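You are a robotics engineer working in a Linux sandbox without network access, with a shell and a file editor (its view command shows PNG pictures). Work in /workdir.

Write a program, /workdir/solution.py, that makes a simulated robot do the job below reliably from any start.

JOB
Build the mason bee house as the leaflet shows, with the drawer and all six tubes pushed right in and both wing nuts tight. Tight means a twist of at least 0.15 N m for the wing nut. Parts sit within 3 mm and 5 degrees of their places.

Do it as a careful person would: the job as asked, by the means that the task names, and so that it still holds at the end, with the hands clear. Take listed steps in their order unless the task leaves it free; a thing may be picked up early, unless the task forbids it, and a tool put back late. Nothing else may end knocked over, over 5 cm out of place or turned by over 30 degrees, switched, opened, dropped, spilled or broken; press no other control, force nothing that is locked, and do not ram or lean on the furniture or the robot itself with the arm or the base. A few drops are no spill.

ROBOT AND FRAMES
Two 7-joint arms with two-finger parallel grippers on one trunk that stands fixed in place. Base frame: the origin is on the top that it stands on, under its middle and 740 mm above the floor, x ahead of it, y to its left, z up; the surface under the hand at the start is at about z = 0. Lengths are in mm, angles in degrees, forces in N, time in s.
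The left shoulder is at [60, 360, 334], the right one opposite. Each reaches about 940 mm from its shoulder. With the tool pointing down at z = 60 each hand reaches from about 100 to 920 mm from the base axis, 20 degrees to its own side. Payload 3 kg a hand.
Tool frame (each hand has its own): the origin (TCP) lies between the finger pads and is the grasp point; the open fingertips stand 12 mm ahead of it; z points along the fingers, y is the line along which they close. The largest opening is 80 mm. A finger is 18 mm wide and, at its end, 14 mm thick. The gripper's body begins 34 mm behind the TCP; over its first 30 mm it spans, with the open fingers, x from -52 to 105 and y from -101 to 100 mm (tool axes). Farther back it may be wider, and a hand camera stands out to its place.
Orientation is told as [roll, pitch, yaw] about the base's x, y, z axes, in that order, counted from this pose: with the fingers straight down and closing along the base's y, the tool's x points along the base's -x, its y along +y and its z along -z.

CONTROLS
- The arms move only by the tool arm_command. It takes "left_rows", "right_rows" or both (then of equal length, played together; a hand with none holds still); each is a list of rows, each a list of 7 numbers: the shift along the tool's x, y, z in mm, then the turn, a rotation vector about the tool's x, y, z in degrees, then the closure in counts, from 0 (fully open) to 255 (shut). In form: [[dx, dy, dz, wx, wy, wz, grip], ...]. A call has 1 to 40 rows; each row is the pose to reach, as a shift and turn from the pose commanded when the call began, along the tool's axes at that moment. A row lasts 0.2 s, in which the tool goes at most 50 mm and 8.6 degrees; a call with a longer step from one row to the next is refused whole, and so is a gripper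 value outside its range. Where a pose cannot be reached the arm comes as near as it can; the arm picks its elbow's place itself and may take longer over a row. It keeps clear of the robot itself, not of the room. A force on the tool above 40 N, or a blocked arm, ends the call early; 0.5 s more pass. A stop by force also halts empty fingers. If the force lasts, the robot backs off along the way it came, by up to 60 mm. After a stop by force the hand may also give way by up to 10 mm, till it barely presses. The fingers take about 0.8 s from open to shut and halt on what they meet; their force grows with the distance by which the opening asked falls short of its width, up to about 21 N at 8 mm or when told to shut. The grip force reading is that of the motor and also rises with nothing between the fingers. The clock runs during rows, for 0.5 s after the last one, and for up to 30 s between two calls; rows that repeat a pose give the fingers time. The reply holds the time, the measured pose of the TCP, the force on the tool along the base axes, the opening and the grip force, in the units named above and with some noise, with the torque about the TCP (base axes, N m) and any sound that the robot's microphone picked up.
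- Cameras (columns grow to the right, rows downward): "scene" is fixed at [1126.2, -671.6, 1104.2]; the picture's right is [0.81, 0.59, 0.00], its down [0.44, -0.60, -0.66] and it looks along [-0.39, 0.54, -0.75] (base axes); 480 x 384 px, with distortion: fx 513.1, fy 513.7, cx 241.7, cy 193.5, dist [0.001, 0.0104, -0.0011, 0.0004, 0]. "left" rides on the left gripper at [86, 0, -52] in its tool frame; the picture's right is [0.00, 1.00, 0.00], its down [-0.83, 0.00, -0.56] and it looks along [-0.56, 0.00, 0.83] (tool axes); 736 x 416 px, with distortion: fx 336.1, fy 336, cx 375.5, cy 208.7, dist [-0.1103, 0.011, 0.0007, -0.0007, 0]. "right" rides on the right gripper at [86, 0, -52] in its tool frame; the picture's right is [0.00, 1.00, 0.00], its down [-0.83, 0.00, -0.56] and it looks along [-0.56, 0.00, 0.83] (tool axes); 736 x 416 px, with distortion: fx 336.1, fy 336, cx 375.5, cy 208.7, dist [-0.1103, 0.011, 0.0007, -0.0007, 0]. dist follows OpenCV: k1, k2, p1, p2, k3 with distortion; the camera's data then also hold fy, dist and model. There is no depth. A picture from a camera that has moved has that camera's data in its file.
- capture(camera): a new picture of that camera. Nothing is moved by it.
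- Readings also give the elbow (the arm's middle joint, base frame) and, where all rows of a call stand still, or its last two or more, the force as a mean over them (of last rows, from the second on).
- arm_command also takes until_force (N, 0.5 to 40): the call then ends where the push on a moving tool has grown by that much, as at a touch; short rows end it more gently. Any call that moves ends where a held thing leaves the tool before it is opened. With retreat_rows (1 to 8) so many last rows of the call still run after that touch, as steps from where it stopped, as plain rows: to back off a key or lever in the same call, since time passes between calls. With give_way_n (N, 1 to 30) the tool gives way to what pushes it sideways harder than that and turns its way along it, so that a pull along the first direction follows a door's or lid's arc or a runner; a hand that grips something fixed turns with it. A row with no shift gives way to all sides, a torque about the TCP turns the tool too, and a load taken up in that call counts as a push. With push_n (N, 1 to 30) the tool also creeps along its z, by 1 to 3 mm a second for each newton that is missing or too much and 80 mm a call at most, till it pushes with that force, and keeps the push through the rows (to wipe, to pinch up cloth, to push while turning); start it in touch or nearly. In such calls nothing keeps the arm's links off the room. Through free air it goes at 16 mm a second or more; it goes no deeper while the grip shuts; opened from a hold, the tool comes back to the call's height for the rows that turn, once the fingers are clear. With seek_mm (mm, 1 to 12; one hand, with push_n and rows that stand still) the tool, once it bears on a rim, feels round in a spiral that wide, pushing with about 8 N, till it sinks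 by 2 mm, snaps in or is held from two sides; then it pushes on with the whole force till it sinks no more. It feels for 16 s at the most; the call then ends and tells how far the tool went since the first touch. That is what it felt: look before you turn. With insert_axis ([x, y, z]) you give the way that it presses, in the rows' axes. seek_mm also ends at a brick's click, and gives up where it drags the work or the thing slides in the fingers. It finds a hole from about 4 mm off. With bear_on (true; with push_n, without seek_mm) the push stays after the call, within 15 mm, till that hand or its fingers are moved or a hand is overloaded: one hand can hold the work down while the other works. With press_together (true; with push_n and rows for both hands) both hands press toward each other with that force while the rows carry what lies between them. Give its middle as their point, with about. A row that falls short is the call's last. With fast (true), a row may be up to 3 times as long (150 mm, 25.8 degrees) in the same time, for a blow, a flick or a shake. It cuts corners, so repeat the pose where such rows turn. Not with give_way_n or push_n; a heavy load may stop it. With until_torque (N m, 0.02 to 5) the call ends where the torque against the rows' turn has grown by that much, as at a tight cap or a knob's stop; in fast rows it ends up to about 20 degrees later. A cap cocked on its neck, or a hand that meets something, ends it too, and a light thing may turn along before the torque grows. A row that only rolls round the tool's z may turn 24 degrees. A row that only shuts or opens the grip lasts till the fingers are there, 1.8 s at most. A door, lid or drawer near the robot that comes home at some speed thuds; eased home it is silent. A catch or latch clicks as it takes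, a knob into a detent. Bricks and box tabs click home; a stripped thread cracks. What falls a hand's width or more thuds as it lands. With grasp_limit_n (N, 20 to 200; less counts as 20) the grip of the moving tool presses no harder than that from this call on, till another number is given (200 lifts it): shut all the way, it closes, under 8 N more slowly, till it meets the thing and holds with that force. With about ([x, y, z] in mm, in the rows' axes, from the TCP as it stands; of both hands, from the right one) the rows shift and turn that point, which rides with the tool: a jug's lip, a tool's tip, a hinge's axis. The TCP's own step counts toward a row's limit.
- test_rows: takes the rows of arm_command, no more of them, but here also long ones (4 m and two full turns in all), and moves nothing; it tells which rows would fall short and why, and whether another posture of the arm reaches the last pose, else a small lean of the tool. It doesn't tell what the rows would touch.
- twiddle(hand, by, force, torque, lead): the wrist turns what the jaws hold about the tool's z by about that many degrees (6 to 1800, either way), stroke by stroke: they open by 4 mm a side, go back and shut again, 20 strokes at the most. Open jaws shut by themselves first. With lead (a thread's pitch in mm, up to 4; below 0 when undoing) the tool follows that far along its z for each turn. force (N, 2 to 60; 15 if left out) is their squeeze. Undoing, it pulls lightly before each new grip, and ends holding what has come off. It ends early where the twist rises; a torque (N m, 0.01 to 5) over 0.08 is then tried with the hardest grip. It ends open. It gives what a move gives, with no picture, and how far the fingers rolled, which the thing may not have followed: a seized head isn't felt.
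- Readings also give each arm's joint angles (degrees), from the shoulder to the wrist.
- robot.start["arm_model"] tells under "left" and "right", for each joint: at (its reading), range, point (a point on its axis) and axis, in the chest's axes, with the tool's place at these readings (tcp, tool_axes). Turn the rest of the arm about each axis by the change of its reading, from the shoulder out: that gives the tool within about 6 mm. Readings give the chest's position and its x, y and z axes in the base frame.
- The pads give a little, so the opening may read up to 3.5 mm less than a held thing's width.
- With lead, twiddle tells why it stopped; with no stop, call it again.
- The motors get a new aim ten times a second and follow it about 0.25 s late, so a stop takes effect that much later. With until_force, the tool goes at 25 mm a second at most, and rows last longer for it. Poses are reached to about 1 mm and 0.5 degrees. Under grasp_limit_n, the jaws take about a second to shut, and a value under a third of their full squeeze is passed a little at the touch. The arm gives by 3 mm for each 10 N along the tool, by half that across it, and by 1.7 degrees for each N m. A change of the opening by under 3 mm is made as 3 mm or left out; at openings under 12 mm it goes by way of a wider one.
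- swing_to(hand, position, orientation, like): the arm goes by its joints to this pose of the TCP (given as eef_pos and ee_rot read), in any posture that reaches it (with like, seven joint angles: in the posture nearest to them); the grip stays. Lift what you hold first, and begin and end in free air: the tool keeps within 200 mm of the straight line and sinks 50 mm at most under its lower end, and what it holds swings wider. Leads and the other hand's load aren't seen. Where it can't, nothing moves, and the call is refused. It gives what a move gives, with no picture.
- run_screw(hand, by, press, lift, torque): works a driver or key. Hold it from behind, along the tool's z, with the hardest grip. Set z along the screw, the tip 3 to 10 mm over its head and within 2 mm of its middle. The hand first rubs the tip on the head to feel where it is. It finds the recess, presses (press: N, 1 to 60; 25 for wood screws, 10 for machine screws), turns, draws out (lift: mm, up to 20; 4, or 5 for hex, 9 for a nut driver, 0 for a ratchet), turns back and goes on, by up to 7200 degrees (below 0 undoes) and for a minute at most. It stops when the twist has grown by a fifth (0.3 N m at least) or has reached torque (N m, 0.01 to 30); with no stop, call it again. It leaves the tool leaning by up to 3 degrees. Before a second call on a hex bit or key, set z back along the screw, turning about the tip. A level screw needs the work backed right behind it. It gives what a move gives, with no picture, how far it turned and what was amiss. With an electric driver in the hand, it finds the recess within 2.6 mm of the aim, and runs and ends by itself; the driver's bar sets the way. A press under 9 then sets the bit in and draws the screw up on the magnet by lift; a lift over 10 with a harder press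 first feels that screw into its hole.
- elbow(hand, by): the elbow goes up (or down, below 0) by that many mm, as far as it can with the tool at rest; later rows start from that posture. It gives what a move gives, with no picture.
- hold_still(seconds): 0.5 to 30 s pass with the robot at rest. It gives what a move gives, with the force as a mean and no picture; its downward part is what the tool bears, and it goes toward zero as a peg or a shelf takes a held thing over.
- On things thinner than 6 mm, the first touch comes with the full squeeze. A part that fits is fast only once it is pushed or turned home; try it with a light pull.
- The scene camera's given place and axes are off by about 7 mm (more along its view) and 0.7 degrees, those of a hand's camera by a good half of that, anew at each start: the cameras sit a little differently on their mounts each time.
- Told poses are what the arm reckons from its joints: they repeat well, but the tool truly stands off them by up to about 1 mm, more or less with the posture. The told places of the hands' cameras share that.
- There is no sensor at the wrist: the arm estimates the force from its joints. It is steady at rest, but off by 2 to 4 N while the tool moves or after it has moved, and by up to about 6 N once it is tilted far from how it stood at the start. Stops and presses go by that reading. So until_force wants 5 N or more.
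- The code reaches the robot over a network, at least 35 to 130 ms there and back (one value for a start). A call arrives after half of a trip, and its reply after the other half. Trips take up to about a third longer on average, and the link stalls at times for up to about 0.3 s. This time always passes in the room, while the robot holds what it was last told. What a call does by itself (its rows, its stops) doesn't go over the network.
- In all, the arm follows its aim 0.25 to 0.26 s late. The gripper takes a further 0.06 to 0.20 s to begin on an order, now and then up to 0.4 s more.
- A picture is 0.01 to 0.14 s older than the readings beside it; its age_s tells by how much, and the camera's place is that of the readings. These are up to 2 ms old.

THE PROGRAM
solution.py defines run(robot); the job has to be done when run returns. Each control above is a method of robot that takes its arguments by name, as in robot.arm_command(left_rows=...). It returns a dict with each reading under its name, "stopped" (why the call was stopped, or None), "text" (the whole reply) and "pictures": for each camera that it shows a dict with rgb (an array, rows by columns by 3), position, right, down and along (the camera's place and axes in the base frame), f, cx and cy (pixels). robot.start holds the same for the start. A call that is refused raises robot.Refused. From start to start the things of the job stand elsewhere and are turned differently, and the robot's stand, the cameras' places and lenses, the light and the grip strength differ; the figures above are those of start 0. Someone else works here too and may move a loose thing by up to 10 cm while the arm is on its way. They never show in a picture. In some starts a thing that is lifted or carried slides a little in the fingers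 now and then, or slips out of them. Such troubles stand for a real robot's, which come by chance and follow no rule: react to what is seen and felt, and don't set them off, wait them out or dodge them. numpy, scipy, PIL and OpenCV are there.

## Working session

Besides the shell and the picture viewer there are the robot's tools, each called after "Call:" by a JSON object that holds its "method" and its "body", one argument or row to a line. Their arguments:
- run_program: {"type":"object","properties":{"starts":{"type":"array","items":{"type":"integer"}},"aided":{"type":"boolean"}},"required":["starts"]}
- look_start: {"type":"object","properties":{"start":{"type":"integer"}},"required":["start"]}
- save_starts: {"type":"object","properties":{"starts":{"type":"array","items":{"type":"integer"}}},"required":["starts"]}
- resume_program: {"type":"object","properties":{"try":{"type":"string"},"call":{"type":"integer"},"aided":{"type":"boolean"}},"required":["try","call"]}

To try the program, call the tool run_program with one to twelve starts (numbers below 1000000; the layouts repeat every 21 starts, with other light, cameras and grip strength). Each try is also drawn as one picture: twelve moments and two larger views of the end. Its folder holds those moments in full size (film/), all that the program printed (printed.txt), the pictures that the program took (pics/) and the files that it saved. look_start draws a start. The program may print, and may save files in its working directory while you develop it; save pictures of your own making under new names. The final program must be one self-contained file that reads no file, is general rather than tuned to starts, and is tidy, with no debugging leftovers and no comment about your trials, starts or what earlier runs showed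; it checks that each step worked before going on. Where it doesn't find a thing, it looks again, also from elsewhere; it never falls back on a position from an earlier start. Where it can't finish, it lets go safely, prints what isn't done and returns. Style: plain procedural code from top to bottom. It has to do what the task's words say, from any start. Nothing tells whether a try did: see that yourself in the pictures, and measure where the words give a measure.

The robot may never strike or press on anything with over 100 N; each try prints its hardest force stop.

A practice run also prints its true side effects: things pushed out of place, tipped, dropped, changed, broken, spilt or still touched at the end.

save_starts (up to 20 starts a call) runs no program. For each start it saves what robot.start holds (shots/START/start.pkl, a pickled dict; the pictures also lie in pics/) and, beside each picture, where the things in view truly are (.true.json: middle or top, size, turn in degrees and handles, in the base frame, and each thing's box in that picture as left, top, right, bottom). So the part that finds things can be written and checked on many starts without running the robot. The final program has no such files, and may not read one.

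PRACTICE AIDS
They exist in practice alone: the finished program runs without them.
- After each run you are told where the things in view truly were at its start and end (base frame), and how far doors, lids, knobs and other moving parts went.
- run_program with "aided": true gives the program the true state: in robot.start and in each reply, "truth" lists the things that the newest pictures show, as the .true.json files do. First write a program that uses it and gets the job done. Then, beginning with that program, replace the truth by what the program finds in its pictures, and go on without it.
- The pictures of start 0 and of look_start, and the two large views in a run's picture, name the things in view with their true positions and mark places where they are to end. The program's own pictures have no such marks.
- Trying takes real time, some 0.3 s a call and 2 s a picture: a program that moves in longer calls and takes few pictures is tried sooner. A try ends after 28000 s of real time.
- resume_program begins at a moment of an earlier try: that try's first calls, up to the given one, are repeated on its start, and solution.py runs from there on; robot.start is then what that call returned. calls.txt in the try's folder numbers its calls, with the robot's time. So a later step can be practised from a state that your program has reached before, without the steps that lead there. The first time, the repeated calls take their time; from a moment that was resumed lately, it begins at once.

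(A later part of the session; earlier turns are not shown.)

```bash
cd /workdir && cat src/c_eye.py src/d_find.py
```

```text
# ---------------------------------------------------------------- pictures and edge fitting

CAMERA = shift(86, 0, -52)
CAMERA[:3, :3] = np.array([[0, 1, 0], [-0.8265, 0, -0.5629], [-0.5629, 0, 0.8265]]).T


def look(hand):
    """A picture of the hand's camera, with all that is needed to measure in it."""
    order("hold_still", seconds=0.5)
    picture = ROBOT["robot"].capture(camera=hand)["pictures"][hand]
    return make_view(hand, picture, tool_of(hand), gap_of(hand))


def make_view(hand, picture, tool, gap):
    light = cv2.GaussianBlur(np.sqrt(picture["rgb"].astype(np.float32) + 10), (0, 0), 0.8)
    tint = 2 * np.log(light[..., [0, 2]] / light[..., [1]])
    return {"hand": hand, "tool": tool, "gap": gap, "light": light, "tint": tint, "fields": {},
            "focus": np.array([picture["f"], picture["fy"]]), "centre": np.array([picture["cx"], picture["cy"]]),
            "dist": np.array(picture["dist"])}


def edge_field(view, blur):
    """The direction of the picture's edges, as twice their angle, with even faint ones at full strength."""
    if blur not in view["fields"]:
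        a, b = (cv2.Sobel(np.log(view["light"]), cv2.CV_32F, *axis) / 2 for axis in ((1, 0), (0, 1)))
        size = np.sqrt((a * a + b * b).sum(2)) + 1e-6
        doubled = np.dstack([(b * b - a * a).sum(2), -2 * (a * b).sum(2)])
        view["fields"][blur] = cv2.GaussianBlur(doubled * (np.minimum(size / 0.1, 1) / size ** 2)[..., None], (0, 0), blur)
    return view["fields"][blur]


def camera_of(view):
    return view["tool"] @ CAMERA @ MOUNT[view["hand"]]


def project(view, points):
    """The pixels at which points show. Those behind the camera or far aside fall outside the picture."""
    local = apply(inverse(camera_of(view)), points)
    x, y = np.moveaxis(local[..., :2] / np.maximum(local[..., 2:], 1e-3), -1, 0)
    k1, k2, p1, p2, k3 = view["dist"]
    r = np.minimum(x * x + y * y, 3)
    scale = 1 + r * (k1 + r * (k2 + r * k3))
    bent = [x * scale + 2 * p1 * x * y + p2 * (r + 2 * x * x), y * scale + p1 * (r + 2 * y * y) + 2 * p2 * x * y]
    return np.clip(np.stack(bent, -1) * view["focus"] + view["centre"], -1e4, 1e4)


def sample(image, pixels):
    pixels = pixels.astype(np.float32)
    return cv2.remap(image, pixels[..., 0], pixels[..., 1], cv2.INTER_LINEAR, borderMode=cv2.BORDER_REPLICATE)


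def in_picture(view, pixels, margin=4):
    return ((pixels > margin) & (pixels < np.array(view["light"].shape[1::-1]) - 1 - margin)).all(-1)


def hidden(points, eye, boxes, grow):
    """Which points the boxes hide from the eye."""
    way = eye - points
    way[np.abs(way) < 1e-9] = 1e-9
    a = (boxes[:, :, 0] - grow - points[:, None]) / way[:, None]
    b = (boxes[:, :, 1] + grow - points[:, None]) / way[:, None]
    enter, leave = np.minimum(a, b).max(2), np.maximum(a, b).min(2)
    return ((enter < leave) & (leave > 0) & (enter < 1)).any(1)


def own_edges(model, eye):
    """The edge points and directions that a shape shows to an eye, in the shape's frame."""
    points, ways = [model["points"]], [model["ways"]]
    for middle, axis, radius, half, bores in model["rods"]:
        along, sight = np.eye(3)[axis], eye - middle
        out = sight - along * sight[axis]
        near = min(radius / np.linalg.norm(out), 1)
        out /= np.linalg.norm(out)
        for side in (-1, 1):
            rim = middle + radius * (near * out + side * np.sqrt(1 - near ** 2) * np.cross(along, out))
            flank = line_edges([rim - along * (half - 1), rim + along * (half - 1)], min(3, half / 3))
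            ring, ring_ways = ring_edges(middle + side * half * along, axis, radius, 28)
            shown = ((ring - middle) @ out > near * radius) | (side * sight[axis] > half)
            points += [flank[0], ring[shown]]
            ways += [flank[1], ring_ways[shown]]
            for bore in bores if side * sight[axis] > half else ():
                ring, ring_ways = ring_edges(middle + side * half * along, axis, bore)
                points.append(ring)
                ways.append(ring_ways)
    for outline, outline_ways, half in model["plates"]:
        rim = ((np.cross((0, 1, 0), outline_ways) * (eye - outline)).sum(1) > 0) & (abs(eye[1]) < np.linalg.norm(eye) / 4)
        for side in (-1, 1):
            shown = rim | (side * eye[1] > half)
            points.append(outline[shown] + (0, side * half, 0))
            ways.append(outline_ways[shown])
    points, ways = np.vstack(points), np.vstack(ways)
    shown = ~hidden(points, eye, model["core"], -0.15)
    return points[shown], ways[shown]


def shown_edges(view, name, pose):
    """The edge points and directions of a thing at a pose that neither the fingers nor other things hide.

    The shell comes with the parts that are built in.
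    """
    eye = camera_of(view)[:3, 3]
    group = {name: pose, **{part: pose @ local for part, local in FITTED.items() if name == "shell"}}
    edges = []
    for owner, (part, at) in enumerate(group.items()):
        points, ways = own_edges(shape_of(part), apply(inverse(at), eye))
        edges.append(np.c_[apply(at, points), ways @ at[:3, :3].T, np.full(len(points), owner)])
    edges = np.vstack(edges)
    edges = edges[in_picture(view, project(view, edges[:, :3]))]
    covers = [(view["tool"], finger_boxes(view["gap"]), 0.8, -1)] if name != "pads" else []
    covers += [(at, shape_of(n)["solid"], -0.4, owner) for owner, (n, at) in enumerate(group.items()) if len(group) > 1]
    covers += [(at, shape_of(n)["solid"], -0.4, -1) for n, at in PLACE.items() if n not in group and n not in BOARDS]
    covers += [(view["tool"] @ grasp, shape_of(n)["solid"], 0.5, -1) for hand, (n, grasp) in HELD.items()
               if n != name and hand == view["hand"]]
    for at, boxes, grow, owner in covers:
        back = inverse(at)
        edges = edges[(edges[:, 6] == owner) | ~hidden(apply(back, edges[:, :3]), apply(back, eye), boxes, grow)]
    return edges[:, :3], edges[:, 3:6]


def match_edges(view, name, pose, reach):
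    """For each shown edge point: how far off the picture's edge lies, how strong it is, and that offset's slope."""
    points, ways = shown_edges(view, name, pose)
    pixels = project(view, points)
    along = project(view, points + ways) - pixels
    length = np.linalg.norm(along, axis=1)
    keep = length > 0.25
    if keep.sum() < 4:
        return np.zeros((0, 3)), np.zeros(0), np.zeros(0), np.zeros((0, 3))
    points, pixels, along = points[keep], pixels[keep], along[keep] / length[keep, None]
    across = np.c_[-along[:, 1], along[:, 0]]
    steps = np.arange(-reach - 1.5, reach + 1.6, 0.5)
    cuts = pixels[:, None] + steps[:, None] * across[:, None]
    profile = sum(sample(view["light"], cuts + a * along[:, None]) for a in (-1.5, 0, 1.5))
    contrast = 2 * np.linalg.norm(profile[:, 2:] - profile[:, :-2], axis=2) / profile.mean((1, 2))[:, None]
    steps = steps[1:-1]
    peak = (contrast[:, 1:-1] >= contrast[:, 2:]) & (contrast[:, 1:-1] > contrast[:, :-2])
    merit = peak * np.sqrt(contrast[:, 1:-1]) * np.exp(-0.7 * (steps[1:-1] / reach) ** 2)
    best, row = merit.argmax(1) + 1, np.arange(len(points))
    a, b, c = contrast[row, best - 1], contrast[row, best], contrast[row, best + 1]
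    offset = steps[best] + 0.5 * np.clip(0.5 * (a - c) / np.minimum(a - 2 * b + c, -1e-9), -1, 1)
    slope = np.stack([((project(view, points + 0.1 * e) - pixels) * across).sum(1) / 0.1 for e in np.eye(3)], 1)
    return points, offset, np.where(merit.max(1) > 0, b, 0), slope


def leverage(points, slope, pose):
    """How shifts and turns of a frame, along its own axes, move edge points across the picture."""
    return np.hstack([slope @ pose[:3, :3], np.radians(np.cross(points - pose[:3, 3], slope)) @ pose[:3, :3]])


def adjust(views, poses, freedom, reaches, cameras=(), pads=False):
    """Moves things, and the named hands' cameras on their mounts, till their edges meet those in the pictures.

    freedom tells how far each of a thing's three shifts and three turns may be expected to be off.
    With pads, the borders of the fully open fingers' pads count too, which sets the cameras right at close range.
    """
    names, poses = list(poses), dict(poses)
    stiffness = 1 / np.r_[np.tile(freedom, len(names)), np.tile([4, 4, 7, 0.4, 0.4, 0.4], len(cameras))] ** 2
    total = np.zeros(len(stiffness))
    for reach in reaches:
        slopes, offsets, weights = [], [], []
        for view in views:
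            for i, (name, pose) in enumerate([*poses.items()] + [("pads", view["tool"])] * pads):
                points, offset, contrast, slope = match_edges(view, name, pose, reach)
                rows = np.zeros((len(points), len(total)))
                if name in poses:
                    rows[:, 6 * i:6 * i + 6] = leverage(points, slope, pose @ shift(*shape_of(name)["middle"]))
                if view["hand"] in cameras:
                    k = 6 * (len(names) + cameras.index(view["hand"]))
                    rows[:, k:k + 6] = -leverage(points, slope, camera_of(view))
                slopes.append(rows)
                offsets.append(offset)
                weights.append(np.clip((contrast - 0.02) / 0.13, 0, 1))
        slopes, offsets, weights = np.vstack(slopes), np.concatenate(offsets), np.concatenate(weights)
        step = np.zeros(len(total))
        for scale in np.geomspace(reach / 2, max(0.5, reach / 6), 5):
            trust = weights / (1 + ((offsets - slopes @ step) / scale) ** 2)
            step = np.linalg.solve(slopes.T @ (slopes * trust[:, None]) + np.diag(stiffness),
                                   slopes.T @ (trust * offsets) - stiffness * total)
        total += step
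        moves = [shift(*s[:3]) @ turn(*s[3:]) for s in step.reshape(-1, 6)]
        for name, move in zip(names, moves):
            middle = shift(*shape_of(name)["middle"])
            poses[name] = poses[name] @ middle @ move @ inverse(middle)
        for hand, move in zip(cameras, moves[len(names):]):
            MOUNT[hand] = MOUNT[hand] @ move
    return poses


def agreement(views, name, pose):
    """The share of a thing's shown edge points that lie on an edge of the pictures; 0 if hardly any show."""
    met = [(np.abs(offset) < 1.1) * np.clip(contrast / 0.08, 0, 1) * (contrast > 0.03)
           for _, offset, contrast, _ in (match_edges(view, name, pose, 3) for view in views)]
    met = np.concatenate(met)
    return met.mean() if len(met) > 25 else 0.0


STANDING = (10, 10, 0.3, 0.1, 0.1, 10)
LOOSE = (10, 10, 5, 5, 5, 10)
FREEDOM = {"shell": STANDING, "tube board": STANDING, "roof board": STANDING, "leaflet": (10, 10, 10, 1, 5, 5)}


def fit(views, name, pose, freedom=STANDING, reaches=(8, 5, 3, 2, 2)):
    pose = adjust(views, {name: pose}, freedom, reaches)[name]
    return pose, agreement(views, name, pose)


def alignment(view, points, ways, offsets, blur):
    """How well some edges run along those of the picture, for each of some shifts."""
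    if len(points) < 25:
        return np.zeros(len(offsets))
    angles = 2 * np.arctan2(*(project(view, points + ways) - project(view, points)).T[::-1])
    pixels = project(view, points + offsets[:, None])
    met = (sample(edge_field(view, blur), pixels) * np.c_[np.cos(angles), np.sin(angles)]).sum(2)
    return (met * in_picture(view, pixels, 1)).mean(1)


def sweep(view, name, pose, count=4):
    """The poses, up to 24 mm and 8 degrees from a given one, at which a standing thing best suits a picture."""
    points, ways = shown_edges(view, name, pose)
    if len(points) < 25:
        return []
    chosen = np.linspace(0, len(points) - 1, min(len(points), 160)).astype(int)
    middle, steps, yaws = points.mean(0), np.arange(-24, 24.1, 1.5), np.arange(-8, 8.1, 1)
    offsets = np.array([(x, y, 0) for x in steps for y in steps])
    turns = [flat(*middle, yaw) @ shift(*-middle) for yaw in yaws]
    scores = np.array([alignment(view, apply(turned, points[chosen]), ways[chosen] @ turned[:3, :3].T, offsets, 2)
                       for turned in turns])
    poses = []
    for _ in range(count):
        i, j = np.unravel_index(scores.argmax(), scores.shape)
        poses.append(shift(*offsets[j]) @ turns[i] @ pose)
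        scores[max(i - 2, 0):i + 3, np.linalg.norm(offsets - offsets[j], axis=1) < 4] = -1
    return poses


def view_pose(turned, target, distance):
    """The tool's pose, turned like the one given, that has the target a little above the middle of its picture."""
    pose = turned.copy()
    pose[:3, 3] = target - turned[:3, :3] @ apply(CAMERA, (0, -0.12 * distance, distance))
    return pose


# ---------------------------------------------------------------- finding things
# A thing is sought by its level edges and its colours, in plans that the pictures give of these levels.

CELL = 2.5
ORANGE, PALE, BROWN = (0.38, -0.44), (0.22, -0.3), (0.27, -0.3)      # log(red / green), log(blue / green)
GREEN, YELLOW, BLUE = (-0.39, -0.3), (0.23, -1.15), (-0.25, 0.16)


def patch(xs, ys, z):
    return np.array([(x, y, z) for x in xs for y in ys], float)


# kind -> height of its origin at rest, the turn after which it looks the same, levels of its edges, its colours
LOOKS = {
    "shell": (0, 360, (135,), [(ORANGE, patch((-70, 70), range(-70, 80, 20), 135)),
                               (ORANGE, patch(range(-50, 51, 20), (76,), 135))]),
    "roof": (8, 180, (10, 25.5), [(GREEN, patch((-80, -40, 40, 80), (-85, -40, 40, 85), 10))]),
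    "block": (7, 180, (66, 83.2), [(PALE, patch((-52, -25, 25, 52), (-42, -15, 15, 42), 66))]),
    "drawer": (7, 360, (23.8, 25.6), [(YELLOW, patch(range(-50, 51, 10), (-26.5,), 25.6)),
                                      (PALE, patch(range(-50, 51, 20), (46,), 23.8))]),
    "guard": (8, 180, (87,), [(GREEN, patch(range(-60, 61, 8), (0,), 87))]),
    "tube": (22.5, 180, (0,), [(BROWN, patch((-2, 2), range(-55, 56, 10), 0))]),
    "tube board": (0, 180, (7.5,), [(BLUE, patch((-95, -30, 30, 95), (-145, -70, 0, 70, 145), 7.5))]),
    "roof board": (0, 180, (7.5,), [(BLUE, patch((-110, -40, 40, 110), (-150, -70, 0, 70, 150), 7.5))]),
    "leaflet": (0, 360, (0, 87.4, 167.8), [(GREEN, patch((80, 100, 120), (13, 23, 33), 44))]),
}
RECLINED = turn(-28, 0, 0)


def table_tint(views):
    """The tint of the brighter, nearly white part of what the views show of the work area."""
    spots = patch(range(250, 600, 8), range(-450, 450, 8), 0)
    tints = []
    for view in views:
        pixels = project(view, spots)
        pixels = pixels[None, in_picture(view, pixels)]
        tint, light = sample(view["tint"], pixels)[0], sample(view["light"], pixels)[0, :, 1]
        plain = np.abs(tint).max(1) < 0.27
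        tints.append(tint[plain & (light > np.median(light[plain]))])
    return np.median(np.vstack(tints), 0)


def free_pixels(view, names=(), grow=2):
    """Where the picture shows neither the fingers, nor what they hold, nor the named things."""
    mask = np.full(view["light"].shape[:2], 255, np.uint8)
    covers = [(view["tool"], finger_boxes(view["gap"]))] + [(PLACE[n], shape_of(n)["solid"]) for n in names]
    if view["hand"] in HELD:
        name, grasp = HELD[view["hand"]]
        covers.append((view["tool"] @ grasp, shape_of(name)["solid"]))
    for pose, boxes in covers:
        for box in boxes:
            pixels = project(view, apply(pose, skin([box + [-grow, grow]], 40)))
            cv2.fillConvexPoly(mask, cv2.convexHull(pixels.astype(np.int32)), 0)
    return (cv2.erode(mask, np.ones((5, 5)), borderValue=0) > 0).astype(np.float32)


def plan_grid(centre, reach):
    steps = [np.arange(-int(r / CELL), int(r / CELL) + 1) * CELL + c for c, r in zip(centre, reach)]
    return np.stack(np.meshgrid(*steps, [0.0], indexing="ij"), -1)[:, :, 0]


def plan_of(views, masks, grid, height, measure):
    """The mean over the views of what a measure gives on a level, seen from above."""
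    total, count = 0, 0.3
    for view, mask in zip(views, masks):
        pixels = project(view, grid + (0, 0, height))
        shown = sample(mask, pixels)[..., None]
        total, count = total + shown * measure(view, pixels), count + shown
    return (total / count).astype(np.float32)


def edge_measure(view, pixels):
    """The edges' strength and direction, the latter as twice their angle."""
    plan = np.log(sample(view["light"], pixels))
    a, b = (cv2.Sobel(plan, cv2.CV_32F, *axis) / 2 for axis in ((0, 1), (1, 0)))
    size = np.sqrt((a * a + b * b).sum(2)) + 1e-6
    doubled = np.dstack([(b * b - a * a).sum(2), -2 * (a * b).sum(2)])
    return doubled * (np.minimum(size / 0.2, 1) / size ** 2)[..., None]


def likeness(tint, colour):
    return np.exp(-0.5 * ((tint - colour) ** 2).sum(-1) / (0.05 + 0.16 * np.linalg.norm(colour)) ** 2)


def candidates(views, name, centre, reach, count, rest=None):
    """The likeliest poses of a thing that stands within reach of a centre, best first."""
    kind = kind_of(name)
    usual, period, levels, colours = LOOKS[kind]
    rest = usual if rest is None else rest
    stance = RECLINED if kind == "leaflet" else np.eye(4)
    points, ways = own_edges(SHAPES[kind], apply(inverse(stance), (0, 0, 1e4)))
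    points, ways = apply(stance, points), ways @ stance[:3, :3].T
    level = np.abs(points[:, 2:] - levels)
    chosen = ((level.min(1) < 0.3) & (np.abs(ways[:, 2]) < 0.1)).nonzero()[0]
    chosen = chosen[np.linspace(0, len(chosen) - 1, 70).astype(int)]
    points, level = points[chosen], level[chosen].argmin(1)
    angles = np.degrees(np.arctan2(ways[chosen, 1], ways[chosen, 0]))
    rim = int(np.linalg.norm(points[:, :2], axis=1).max() / CELL) + 3
    grid = plan_grid(centre, np.add(reach, rim * CELL))
    house = ("shell", *FITTED) if name in ("shell", *FITTED) else ()
    covers = [n for n in PLACE if n != name and n not in BOARDS + TUBES + NUTS + house]
    masks = [free_pixels(view, covers, -2) for view in views]
    edges = []
    for height in levels:
        field = cv2.GaussianBlur(plan_of(views, masks, grid, rest + height, edge_measure), (0, 0), 0.8)
        edges.append([field @ np.float32([np.cos(a), np.sin(a)]) for a in np.radians(np.arange(0, 360, 20))])
    paints = [plan_of(views, masks, grid, rest + spots[0, 2],
                      lambda v, pixels: likeness(sample(v["tint"], pixels) - WHITE[v["hand"]], colour)[..., None])[..., 0]
              for colour, spots in colours]
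    rows, columns = np.array(grid.shape[:2]) - 2 * rim
    best, best_yaw = np.full((rows, columns), -9, np.float32), np.zeros((rows, columns))
    painted = np.vstack([spots for _, spots in colours])
    for yaw in range(0, period, 3):
        layers = [[edges[k][int(round((a + yaw) / 10)) % 18] for k, a in zip(level, angles)],
                  [paint for paint, (_, spots) in zip(paints, colours) for _ in spots]]
        score = 0
        for weight, plans, spots in zip((1, 0.5), layers, (points, painted)):
            votes = np.zeros((rows, columns), np.float32)
            for plan, (i, j) in zip(plans, np.round(apply(turn(0, 0, yaw), spots)[:, :2] / CELL).astype(int) + rim):
                votes += plan[i:i + rows, j:j + columns]
            score = score + weight * votes / len(spots)
        best_yaw[score > best] = yaw
        best = np.maximum(best, score)
    found = []
    for _ in range(count):
        i, j = np.unravel_index(best.argmax(), best.shape)
        found.append((flat(*grid[i + rim, j + rim, :2], rest, best_yaw[i, j]) @ stance, best[i, j]))
        best[max(i - 5, 0):i + 6, max(j - 5, 0):j + 6] = -9
    return found


def clutter(view, mask):
    """Where the picture has sharp edges of all directions close together, apart from those of the boards."""
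    mask = mask.copy()
    for name in BOARDS:
        rims = apply(PLACE[name], box_edges(shape_of(name)["boxes"], 2)[0])
        for x, y in project(view, rims).astype(int):
            cv2.circle(mask, (x, y), 2, 0, -1)
    a, b = (cv2.Sobel(np.log(view["light"]), cv2.CV_32F, *axis) / 2 for axis in ((1, 0), (0, 1)))
    size = np.sqrt((a * a + b * b).sum(2)) + 1e-6
    weight = mask * np.clip((size - 0.06) / 0.2, 0, 1) / size ** 2
    width = view["focus"][0] * 7 / camera_of(view)[2, 3]
    xx, xy, yy = (cv2.GaussianBlur(part.sum(2) * weight, (0, 0), width) for part in (a * a, a * b, b * b))
    return (xx + yy - np.hypot(xx - yy, 2 * xy)) * width / 6


def nut_spots(views, centre, reach, count):
    """Places where something small lies on the table or a board, the most striking first."""
    grid = plan_grid(centre, reach)
    masks = [free_pixels(view, [n for n in PLACE if n not in BOARDS], 3) for view in views]
    for view, mask in zip(views, masks):
        view["clutter"] = clutter(view, mask)
    score = plan_of(views, masks, grid, 10, lambda v, pixels: np.sqrt(sample(v["clutter"], pixels).clip(0))[..., None])
    score = cv2.GaussianBlur(score, (0, 0), 1)
    near = [(np.abs(apply(inverse(PLACE[name]), grid)[..., :2]) < shape_of(name)["high"][:2] + 130).all(2)
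            for name in BOARDS]
    score[~(near[0] | near[1])] = 0
    for hand in HANDS:
        score[np.linalg.norm(grid[..., :2] - ROBOT[hand]["points"][0, :2], axis=2) < 150] = 0
    spots = []
    for _ in range(count):
        i, j = np.unravel_index(score.argmax(), score.shape)
        spots.append(grid[i, j] + (0, 0, ground_at(grid[i, j])))
        score[np.linalg.norm(grid - grid[i, j], axis=2) < 24] = 0
    return spots


def hole_darkness(views, pose):
    """How much darker the block's holes are than the wood between them, if it has this pose."""
    darkness = []
    for view in views:
        sight = apply(inverse(pose), camera_of(view)[:3, 3]) - (0, -50, 33)
        spots = [project(view, apply(pose, np.add(HOLES, (aside, 0, 0)))) for aside in (0, 15)]
        shown = sample(free_pixels(view, [n for n in PLACE if n != "block" and n not in BOARDS], -3), spots[0][None])[0] > 0.5
        if -sight[1] > 0.12 * np.linalg.norm(sight) and shown.sum() > 2:
            hole, wood = (sample(view["light"], pixels[None, shown]).mean() for pixels in spots)
            darkness.append(np.log(wood / hole))
    return np.median(darkness) if darkness else None


def ground_at(spot):
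    """The height of the table or the board at a spot."""
    on = [(np.abs(apply(inverse(PLACE[name]), spot)[..., :2]) < shape_of(name)["high"][:2]).all(-1) for name in BOARDS]
    return 8.0 * (on[0] | on[1])


def resting(views, name, pose):
    """Fits a thing's pose. If it lies level at a height where things rest, it is taken to be exactly there."""
    if name in TUBES:
        racked = "rack" not in PLACE or (np.abs(apply(inverse(PLACE["rack"]), pose[:3, 3])[:2] + (0, 88)) < (92, 30)).all()
        return fit(views, name, flat(*pose[:2, 3], 22.5 if racked else ground_at(pose[:3, 3]) + 6.5, yaw_of(pose)))
    pose, score = fit(views, name, pose, FREEDOM.get(name, LOOSE))
    for height in (0, 8):
        if lean_of(pose) < 1.5 and abs(pose[2, 3] - height) < 3.5:
            return fit(views, name, flat(*pose[:2, 3], height, yaw_of(pose)), reaches=(3, 2))
    return pose, score


def find(views, name, centre, reach):
    """Looks for a thing in the views and notes its pose. Tells whether it was found."""
    fits = []
    starts = candidates(views, name, centre, reach, 12 if name in TUBES else 3) if views else []
    if views and name in TUBES and SLOTS:
        starts += candidates(views, name, centre, reach, 8, rest=11)
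    for pose, _ in starts:
        pose, score = resting(views, name, pose)
        twins = [apply(inverse(PLACE[n]), pose[:3, 3]) for n in TUBES if name in TUBES and n != name and n in PLACE]
        if all((np.abs(twin) > (10, 100, 20)).any() for twin in twins):
            fits.append((score, pose))
    score, pose = max(fits, key=lambda entry: entry[0], default=(0, None))
    if score < 0.55:
        return False
    if name == "block":
        front, back = hole_darkness(views, pose), hole_darkness(views, pose @ turn(0, 0, 180))
        if front is None and back is None:
            return False
        if (0.1 if front is None else front) < (0.1 if back is None else back):
            pose = resting(views, name, pose @ turn(0, 0, 180))[0]
    put(name, pose)
    return True


def laid(height, roll, pitch):
    return shift(0, 0, height) @ turn(0, roll, 0) @ turn(pitch, 0, 0) @ shift(0, 0, -8.5)


LYING = laid(6.9, 0, 90)
# How a nut can rest: upright, on its hub, rolled onto a wing or tipped onto both.
# With each go the turn after which it looks the same and its freedom.
STANCES = ([(np.eye(4), 180, (2, 2, 1, 0.3, 0.3, 8))]
           + [(laid(6.9, roll, 90), 360, (2, 0.7, 2, 1, 8, 2)) for roll in (0, -18, 18)]
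           + [(laid(6.1, 0, 123), 360, (2, 1, 2, 2, 6, 4))])


def nut_scores(views, name, pose, offsets):
    """How well a nut's outline meets the pictures' edges, for each of some shifts of a pose."""
    total = np.zeros(len(offsets))
    for view in views:
        points, ways = shown_edges(view, name, pose)
        if len(points):
            pixels = project(view, points)
            angles = 2 * np.arctan2(*(project(view, points + ways) - pixels).T[::-1])
            moved = project(view, points.mean(0) + offsets) - project(view, points.mean(0))
            blur = 0.7 if apart(camera_of(view), pose)[0] > 160 else 1.1
            met = sample(edge_field(view, blur), pixels + moved[:, None]) * np.c_[np.cos(angles), np.sin(angles)]
            total += met.sum((1, 2)) / max(len(points), 115)
    return total / len(views)


def nut_at(views, name, spot, reach, rises=(0,), enough=0.19):
    """Tells whether a nut shows well enough near a spot, or some heights above it, and notes its pose if that is clear.

    One that doesn't stand is noted as lying level on its hub.
    """
    steps = np.linspace(-reach, reach, min(2 * reach + 1, 101))
    offsets = np.vstack([patch(steps, steps, z) for z in rises])
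    for twin in set(NUTS) & set(PLACE) - {name}:
        offsets = offsets[np.linalg.norm(spot + offsets - middle_of(twin), axis=1) > 16]
    if spot[2] < 20:
        grounds = [ground_at(spot + offsets + (x, y, 0)) for x in (-9, 9) for y in (-9, 9)]
        offsets = np.vstack([offsets[(np.min(grounds, 0) <= z) & (np.max(grounds, 0) >= z)] + (0, 0, z - spot[2])
                             for z in (0, 8)])
    fits = []
    for stance, period, freedom in STANCES:
        starts = []
        for yaw in range(0, period, 10):
            scores = nut_scores(views, name, flat(*spot, yaw) @ stance, offsets)
            starts.append((scores.max(), flat(*spot + offsets[scores.argmax()], yaw) @ stance))
        for _, start in sorted(starts, key=lambda entry: -entry[0])[:3]:
            pose = adjust(views, {name: start}, freedom, (3, 2, 2))[name]
            fits.append((nut_scores(views, name, pose, np.zeros((1, 3)))[0] * agreement(views, name, pose), pose))
    score, pose = max(fits, key=lambda entry: entry[0])
    upright = lean_of(pose) < 45
    x, y, z = apply(pose, (0, 0, 8.5)) - (0, 0, 8.5 if upright else 6.9)
    yaw = yaw_of(pose) if upright else np.degrees(np.arctan2(pose[0, 2], -pose[1, 2]))
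    pose = flat(x, y, z if z > 20 else 8 * (z > 4), yaw) @ (np.eye(4) if upright else LYING)
    if score > 0.19:
        put(name, pose)
    return score > enough
```

```bash
cd /workdir && cat src/e_plan.py src/z_run.py
```

```text
# ---------------------------------------------------------------- planning

BLOCK_HOME = shift(0, 19.5, 47.7)
HOMES = {"drawer": shift(0, -52.5, 11.7), "block": BLOCK_HOME, "guard": shift(0, -71.7, 47.7), "roof": shift(0, -6, 136)}
TUBE_HOMES = [shift(x, -15, z - 0.7) for x, _, z in HOLES]      # in the block's frame, the lower row first


def grasps(width, opening, points, turns):
    """Grasps: the tool's pose in the thing's frame, the width between the pads and the opening to come with."""
    return [(shift(*point) @ aimed(*angles), width, opening) for angles in turns for point in points]


ACROSS, ALONG = ((0, 0), (180, 0)), ((90, 0), (-90, 0))
GRASPS = {
    "shell": grasps(12, 34, [(x, 76.5, 118) for x in (0, 15, -15)], ACROSS)
    + grasps(12, 26, [(x, 76.5, 128) for x in (25, -25)], ACROSS),
    "drawer": grasps(7, 17, [(19, -26.5, 24)], ACROSS[:1]) + grasps(7, 17, [(-19, -26.5, 24)], ACROSS[1:]),
    "block": grasps(17.8, 38, [(0, 0, 80)], ALONG) + grasps(17.8, 38, [(0, 15, 80), (0, -15, 80)], ALONG)
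    + grasps(17.8, 38, [(0, 0, 83)], [(heading, lean) for lean in (-20, -42) for heading in (90, -90)]),
    "guard": grasps(6, 26, [(0, 0, 84), (20, 0, 84), (-20, 0, 84)], ACROSS),
    "roof": grasps(20, 40, [(0, 0, 24), (0, 20, 24), (0, -20, 24)], ALONG),
    "tube": grasps(13, 19, [(0, -59.5, 3)], [(90, 33), (90, 26), (90, 40)]),
}
MOVING_GRASPS = {
    "drawer": grasps(7, 17, [(19, -26.5, 24), (-19, -26.5, 24)], ACROSS)
    + grasps(5.1, 15, [(-57.2, 10, 24), (57.2, 10, 24)], ALONG) + grasps(5.2, 15, [(0, 45.8, 24)], ACROSS),
    "block": GRASPS["block"] + grasps(17.8, 38, [(0, 0, 83)], [(heading, lean) for lean in (20, 42) for heading in (90, -90)]),
    "tube": grasps(13, 19, [(0, y, 7) for y in (0, 15, -15)], ALONG),
}

# kind -> where it begins to enter the house and where it is let go, as shifts from its home
WAYS = {"drawer": ((0, -78.5, 1.8), (0, -29, 0.6)), "block": ((0, 0, 87.5), (0, 0, 0)),
        "guard": ((0, 0, 87.5), (0, 0, 0)), "roof": ((0, 0, 20), (0, 0, -1)), "tube": ((0, -95, 0.9), (0, -37, 0.7))}
# kind -> the point that is pushed on, and the leans of the tool that can do it
PUSHES = {"drawer": ((0, -48.5, 13), (35, 25, 45)), "tube": ((0, -60, 0), (58, 65))}
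FINGER_EDGE = shift(9, 0, 12)
# kind -> how far from home a part's farthest corner may seem to be
SLACK = {"drawer": 1.5, "tube": 1.3, "block": 2.5, "guard": 2.8, "roof": 5.5}


def put(name, pose):
    """Notes where a thing is. The shell and the parts that are built in go together."""
    if name in FITTED:
        name, pose = "shell", pose @ inverse(FITTED[name])
    PLACE[name] = pose
    if name == "shell":
        PLACE.update({part: pose @ local for part, local in FITTED.items()})


def without(name, test, *arguments, **options):
    """What a test gives if a thing is out of the way."""
    stood = PLACE.pop(name)
    result = test(*arguments, **options)
    PLACE[name] = stood
    return result


def hands_for(name):
    """The hands, the one whose shoulder is nearer to the thing first."""
    return sorted(HANDS, key=lambda hand: np.linalg.norm(ROBOT[hand]["points"][0] - middle_of(name)))


def floor_of(name):
    """The height of what a nut rests on."""
    lowest = apply(PLACE[name], (0, 0, 8.5))[2] - 7.5
    return min((0, 8, apply(PLACE["roof"], (0, 0, 10))[2]), key=lambda level: abs(level - lowest))


def pinch(name, point, heading, lean, above=0):
    """The tool's pose in a nut's frame that has a point between the pads and the fingertips just clear of the floor."""
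    pose = aimed(heading, lean)
    height = floor_of(name) + above + 1.4 + np.abs(pose[2, :3]) @ FINGER_EDGE[:3, 3]
    pose[:3, 3] = point + pose[:3, 2] * (height - point[2]) / pose[2, 2]
    return inverse(PLACE[name]) @ pose


def hub_grasps(name):
    hub = apply(PLACE[name], (0, 0, 4.6))
    return [(pinch(name, hub, yaw_of(PLACE[name]) + side, 0, 0.8), 12.6, 30) for side in (0, 180)]


def wing_grasps(name):
    """Grasps of a nut by the tips of its wings. That of a lying nut has the camera above when the nut is stood up."""
    pose = PLACE[name]
    turns = [(yaw_of(pose) + side, 0) for side in (90, -90)]
    if lean_of(pose) > 45:
        turns = [(np.degrees(np.arctan2(pose[1, 2], pose[0, 2])), lean) for lean in (0, -10)]
    return [(pinch(name, apply(pose, (0, 0, 13)), *angles), 33, 42) for angles in turns]


def nut_grasps(name):
    """The grasps with which a nut can be stood up."""
    return wing_grasps(name) + (hub_grasps(name) if lean_of(PLACE[name]) < 45 else [])


def moving_grasps(name):
    """Grasps that do for moving a thing aside. A nut is taken any way round, or above a board's edge by its ends."""
    if name not in NUTS:
        return MOVING_GRASPS.get(kind_of(name), GRASPS[kind_of(name)])
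    middle, yaw = apply(PLACE[name], (0, 0, 7.5)), yaw_of(PLACE[name])
    turns = sorted(range(0, 360, 15), key=lambda angle: abs(wrap(2 * angle)))
    return [(pinch(name, apply(flat(*middle, yaw + angle), (aside, 0, 0)), yaw + angle, lean, above), 12, 42)
            for above, lean, aside in ((0, 0, 0), (0, -22, 0), (8, 0, 0), (0, 0, 5), (0, 0, -5), (8, -22, 0))
            for angle in turns[:6 if above else None]]


def takings(name, options, hands=None):
    """The hands and grasps by which a thing can be taken, each with the pose that the thing is then said to have."""
    for hand in hands or hands_for(name):
        poses = [PLACE[name]]
        if name in TUBES:
            way = poses[0][:3, 1] * np.sign(poses[0][:3, 1] @ (ROBOT[hand]["points"][0] - poses[0][:3, 3]))
            level = flat(*poses[0][:3, 3], np.degrees(np.arctan2(-way[0], way[1]))) @ turn(np.degrees(way[2]), 0, 0)
            poses = [level, level @ turn(0, 0, 180)] if options is GRASPS["tube"] else poses
        for pose in poses:
            for grasp in options:
                if passable(hand, [raised(pose @ grasp[0], 55), pose @ grasp[0]], grasp[2], (name,)):
                    yield hand, grasp, pose


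def way_in(name):
    """The direction in which a part goes in, in its own frame."""
    return np.array([0, 1, 0] if kind_of(name) in PUSHES else [0, 0, -1])


def on_way(name, home, depth):
    """The part's pose when it has entered the house by so much."""
    return PLACE["shell"] @ home @ shift(*WAYS[kind_of(name)][0] + depth * way_in(name))


def way_of(name, home):
    """The part's poses clear of the house and where it is let go."""
    return on_way(name, home, -40 if name in TUBES else -16), PLACE["shell"] @ home @ shift(*WAYS[kind_of(name)][1])


def plan_part(name, home, spare=5, hands=None):
    """A taking with which the part can also be built in, or None."""
    way = way_of(name, home)
    if load_room(name, way[0], ("shell", *FITTED, *BOARDS)) < 5 + spare / 2:
        return None
    for hand, grasp, pose in takings(name, GRASPS[kind_of(name)], hands):
        if without(name, passable, hand, [at @ grasp[0] for at in way], grasp[2], ("shell",), spare):
            return hand, grasp, pose
    return None


def best_plan(name, home):
    """As plan_part, by the nearer hand if it has some room to spare."""
    plans = (plan_part(name, home, spare, [hand]) for spares in ((9, 5), (2,)) for hand in hands_for(name) for spare in spares)
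    return next(filter(None, plans), None)


def plan_push(name, home, hands=HANDS, spare=5):
    """A hand, and its pose when its shut fingers have pushed the part home, or None."""
    point, leans = PUSHES[kind_of(name)]
    end = PLACE["shell"] @ home @ shift(*point) @ shift(-0.12 * home[0, 3], 0, 0)
    back = shift(*end[:3, 1] * (WAYS[kind_of(name)][1][1] - 15))
    for hand in hands:
        for lean in leans:
            pose = end @ aimed(90, lean) @ inverse(FINGER_EDGE)
            if without(name, passable, hand, [back @ pose, pose], 0, spare=spare):
                return hand, pose
    return None


def plan_backing(hand, home, postures, spare=4):
    """The pose in which a hand's shut fingers stand behind the shell, in line with the push on a part, or None."""
    for height in home[2, 3] + np.array([10, 30]):
        for lean in (55, 42, 68):
            for aside in (0, 25, -25, 50, -50):
                edge = shift(home[0, 3], 83.5 + 13.5 * abs(np.sin(np.radians(aside))), np.clip(height, 45, 122))
                pose = PLACE["shell"] @ edge @ aimed(aside - 90, lean) @ inverse(FINGER_EDGE)
                if all(passable(hand, [pose @ shift(0, 0, -25), pose], 0, ("shell", *FITTED), spare, other_joints=joints)
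                       for joints in postures):
                    return pose
    return None


def drawer_goes_in(spare):
    return goes_in("drawer", HOMES["drawer"], spare)


def supposing(homes, drift, test, *arguments):
    """What a test gives once some more parts are built in and the house has been pushed back by so much."""
    places, fitted = dict(PLACE), dict(FITTED)
    FITTED.update({**homes, **fitted})
    put("shell", PLACE["shell"] @ shift(0, drift, 0))
    result = test(*arguments)
    for table, before in ((PLACE, places), (FITTED, fitted)):
        table.clear()
        table.update(before)
    return result


def goes_in(name, home, spare):
    """Whether a part is built in or can be. A tube may be tight, so the other hand has to get behind the house."""
    if name in FITTED:
        return True
    plan = plan_part(name, home, spare)
    if plan is None or kind_of(name) not in PUSHES:
        return plan is not None
    push = plan_push(name, home, (plan[0], other(plan[0])), spare)
    return bool(push) and (name == "drawer" or plan_backing(other(push[0]), home, [solve(*push)], spare / 2) is not None)


def nuts_in_reach(spare):
    """Whether each nut can be taken, in a few ways if there is to be much to spare."""
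    return all(len(list(islice(takings(name, moving_grasps(name)), spare // 3))) == spare // 3
               for name in NUTS if name in PLACE)


def studs_in_reach(spare):
    return all(any(plan_turning(stud, hand, spare) for hand in HANDS) for stud in STUDS)


def rest_goes_in(spare):
    """Whether all the parts after the drawer can be built in where the shell stands, which gives way to the pushes."""
    end = PLACE["shell"] @ BLOCK_HOME @ shift(0, -75, 18) @ aimed(90, 58)
    if solve(hands_for(TUBES[5])[0], end, spare=spare) is None:
        return False
    done, far = {"drawer": HOMES["drawer"]}, 20 + spare
    for name, home, drift in [("block", BLOCK_HOME, 0), (TUBES[0], BLOCK_HOME @ TUBE_HOMES[0], 0),
                              (TUBES[5], BLOCK_HOME @ TUBE_HOMES[2], far), ("guard", HOMES["guard"], far),
                              ("roof", HOMES["roof"], far)]:
        if not supposing(done, drift, goes_in, name, home, spare):
            return False
        if name == "guard" and not supposing(done, 8, nuts_in_reach, spare):
            return False
        done[name] = home
    return supposing(done, 15, studs_in_reach, spare // 2)


def off_site(name):
    """Whether a thing is out of the space between the boards, where the house is built."""
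    frame = inverse(PLACE["tube board"])
    x, y, _ = apply(frame, middle_of(name))
    return x * np.sign(apply(frame, middle_of("roof board"))[0]) < 100 or abs(y) > 180


def free_places(name):
    """Poses on and between the boards where a thing has room, the roomier and nearer ones first.

    Once the drawer is in, the shell had best face the tubes, with room behind it.
    """
    if name in TUBES:
        empty = [slot for slot in SLOTS if distances(slot[None, :3, 3], (name,))[0] > 10]
        return sorted((slot @ turn(0, 0, yaw) for slot in empty for yaw in (0, 180)), key=lambda at: sum(apart(PLACE[name], at)))
    stance = np.eye(4)
    if name in NUTS:
        stance = shift(*-PLACE[name][:2, 3], -floor_of(name)) @ PLACE[name]
    frame = PLACE["tube board"]
    corners = np.vstack([apply(inverse(frame) @ PLACE[board], shape_of(board)["points"]) for board in BOARDS])
    body = apply(stance, shape_of(name)["skin"])
    low, high = body.min(0), body.max(0)
    foot = patch(*[np.linspace(a, b, int((b - a) / 12) + 2) for a, b in zip(low[:2], high[:2])], 7)
    edge = max(20, 0.9 * (high - low)[:2].min() / 2)
    skip = (name, *FITTED) if name == "shell" else (name,)
    found = []
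    for spot in apply(frame, patch(*[np.arange(a + edge, b - edge, 17) for a, b in
                                     zip(corners.min(0)[:2], corners.max(0)[:2])], 0)):
        ground = ground_at(spot)
        if distances(np.array([[*spot[:2], ground + 7]]), skip + BOARDS * bool(ground))[0] < edge:
            continue
        for yaw in range(0, 360, 15 if name == "shell" else 30):
            pose = flat(*spot[:2], ground, yaw_of(frame) + yaw)
            room = distances(apply(pose, foot), skip + BOARDS * bool(ground)).min()
            if room > 9 and (ground_at(apply(pose, foot * 1.05)) == ground).all():
                moved, turned = apart(PLACE[name], pose @ stance)
                if name == "shell" and FITTED:
                    x, y, _ = apply(inverse(pose), frame[:3, 3])
                    turned = 4 * abs(np.degrees(np.arctan2(x, -y)))
                    moved, room = moved / 2, distances(apply(pose @ shift(0, 22, 0), foot), skip).min()
                found.append((moved + 0.3 * turned - 4 * min(room, 30), pose @ stance))
    return [pose for _, pose in sorted(found, key=lambda entry: entry[0])]


def plan_move(name, goal, options):
    """One of some takings, and a height at which a thing can be moved to a pose with it, or None."""
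    way = [between(PLACE[name], goal, share) for share in np.linspace(0, 1, 11)]
    for lift in (7, 16, 30, 45, 105):
        if min(load_room(name, raised(pose, lift), FITTED if name == "shell" else ()) for pose in way) > 5:
            for hand, grasp, _ in options:
                tools = [raised(pose, lift) @ grasp[0] for pose in way] + [goal @ grasp[0]]
                if without(name, passable, hand, tools, grasp[2]):
                    return hand, grasp, lift
            return None
    return None


def plan_place(name, need):
    """A pose of a thing at which a need is met, with the move that takes it there, or None."""
    start = PLACE[name]
    options = list(islice(takings(name, moving_grasps(name)), 12))
    places = free_places(name) if options else []
    for spare, goals in ((14, places[:80]), (8, places[:700]), (3, places[:200])):
        for goal in goals:
            put(name, goal)
            fine = need(spare)
            put(name, start)
            move = fine and plan_move(name, goal, options)
            if move:
                return goal, *move
    return None


STUDS = shift(-68, 0, 10), shift(68, 0, 10)                             # in the roof's frame
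LEDGES = [shift(x, y, 10) for x in (-62, 62) for y in (-67, 67)]        # where a nut can be stood on the roof


def plan_standing(name, spare=5):
    """A taking with which a nut can be stood on the roof, and its pose there, or None."""
    for hand, grasp, _ in takings(name, nut_grasps(name)):
        goals = [PLACE["roof"] @ ledge @ turn(0, 0, yaw) for ledge in LEDGES for yaw in range(0, 360, 15)]
        goals = [goal for goal in goals if without(name, hand_room, goal @ grasp[0], grasp[2]) > 3.5]
        for need in (20, spare):
            for goal in goals:
                if without(name, passable, hand, [raised(goal, 45) @ grasp[0], goal @ grasp[0]], grasp[2], spare=need):
                    return hand, grasp, goal
    return None


def steadyings(hand, stud, postures, spare):
    """The poses in which a hand's shut fingers rest on the roof, across from a stud and clear of the other arm."""
    for lean in (55, 42, 68, 30):
        for y in (-72, 72):
            spot = PLACE["roof"] @ shift(-stud[0, 3], y, 10)
            for aside in (0, 30, -30, 60, -60):
                pose = spot @ aimed(np.degrees(np.arctan2(-y, stud[0, 3])) + aside, lean) @ shift(9, 0, -12)
                if all(passable(hand, [raised(pose, 25), pose], 0, ("roof", "shell"), spare, other_joints=joints)
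                       for joints in postures):
                    yield pose


def plan_turning(stud, hand, spare=5):
    """The pose from which a hand can turn a nut by half a turn while the other steadies the house, and its postures."""
    for heading in range(0, 360, 20):
        start = PLACE["roof"] @ stud @ shift(0, 0, 17) @ aimed(heading, 0)
        sweep = [start @ turn(0, 0, angle) for angle in range(0, 181, 45)]
        if passable(hand, [raised(start, 45)] + sweep, 42, NUTS, spare + 5):
            postures = follow(hand, start, sweep[2], solve(hand, start))
            postures = postures and postures + (follow(hand, sweep[2], sweep[4], postures[-1]) or [])
            if postures and next(steadyings(other(hand), stud, postures[::6], spare), None) is not None:
                return start, postures[::6]
    return None


# ---------------------------------------------------------------- the job

def start_up(robot):
    for table in (ROBOT, WHITE, PLACE, HELD, TAKEN, FITTED, SLOTS, HOLDING, BLOCKED):
        table.clear()
    ROBOT.update(robot=robot, now=robot.start)
    for hand in HANDS:
        ROBOT[hand] = read_arm(robot.start, hand)
        ROBOT[hand]["parked"] = solve(hand, PARKED[hand])
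        GRIP[hand], MOUNT[hand] = 0, np.eye(4)


def bring_near(name):
    """Moves a part that can't be taken by a grasp that does for building it in."""
    arrange(name, lambda spare: any(takings(name, GRASPS[name])))


def fit_drawer():
    for nut in NUTS:
        clear_site(nut)
    bring_near("drawer")
    arrange("shell", drawer_goes_in)
    return install("drawer", HOMES["drawer"])


def drawer_home():
    """Sees that the drawer is still home, and pushes it back if it has crept out."""
    hand = hands_for("drawer")[0]
    view = check_house(hand)
    short = view and short_of_home(view, "drawer", HOMES["drawer"])
    return short is not None and short < 1.5 or seat(hand, "drawer", FITTED.pop("drawer"))


def step(name):
    """Does the leaflet's step for a part."""
    BLOCKED.clear()
    if name == "drawer":
        return fit_drawer()
    if name == "block":
        bring_near("block")
        arrange("shell", rest_goes_in)
    if name in TUBES:
        return install(name, FITTED["block"] @ TUBE_HOMES[TUBES.index(name)])
    if name == "guard" and not drawer_home():
        return False
    if name in NUTS:
        return screw_on(name, STUDS[NUTS.index(name)])
    if name == "roof":
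        for nut in NUTS:
            clear_for(nut)
    return install(name, HOMES[name])


def run(robot):
    start_up(robot)
    if survey():
        for name in PARTS:
            if not step(name):
                break
    for hand in HANDS:
        release(hand)
        put_back(hand)
    for hand in HANDS:
        park(hand)
    missing = [name for name in PARTS if name not in FITTED]
    print("Not done: " + ", ".join(missing) if missing else "The bee house is built.")
```

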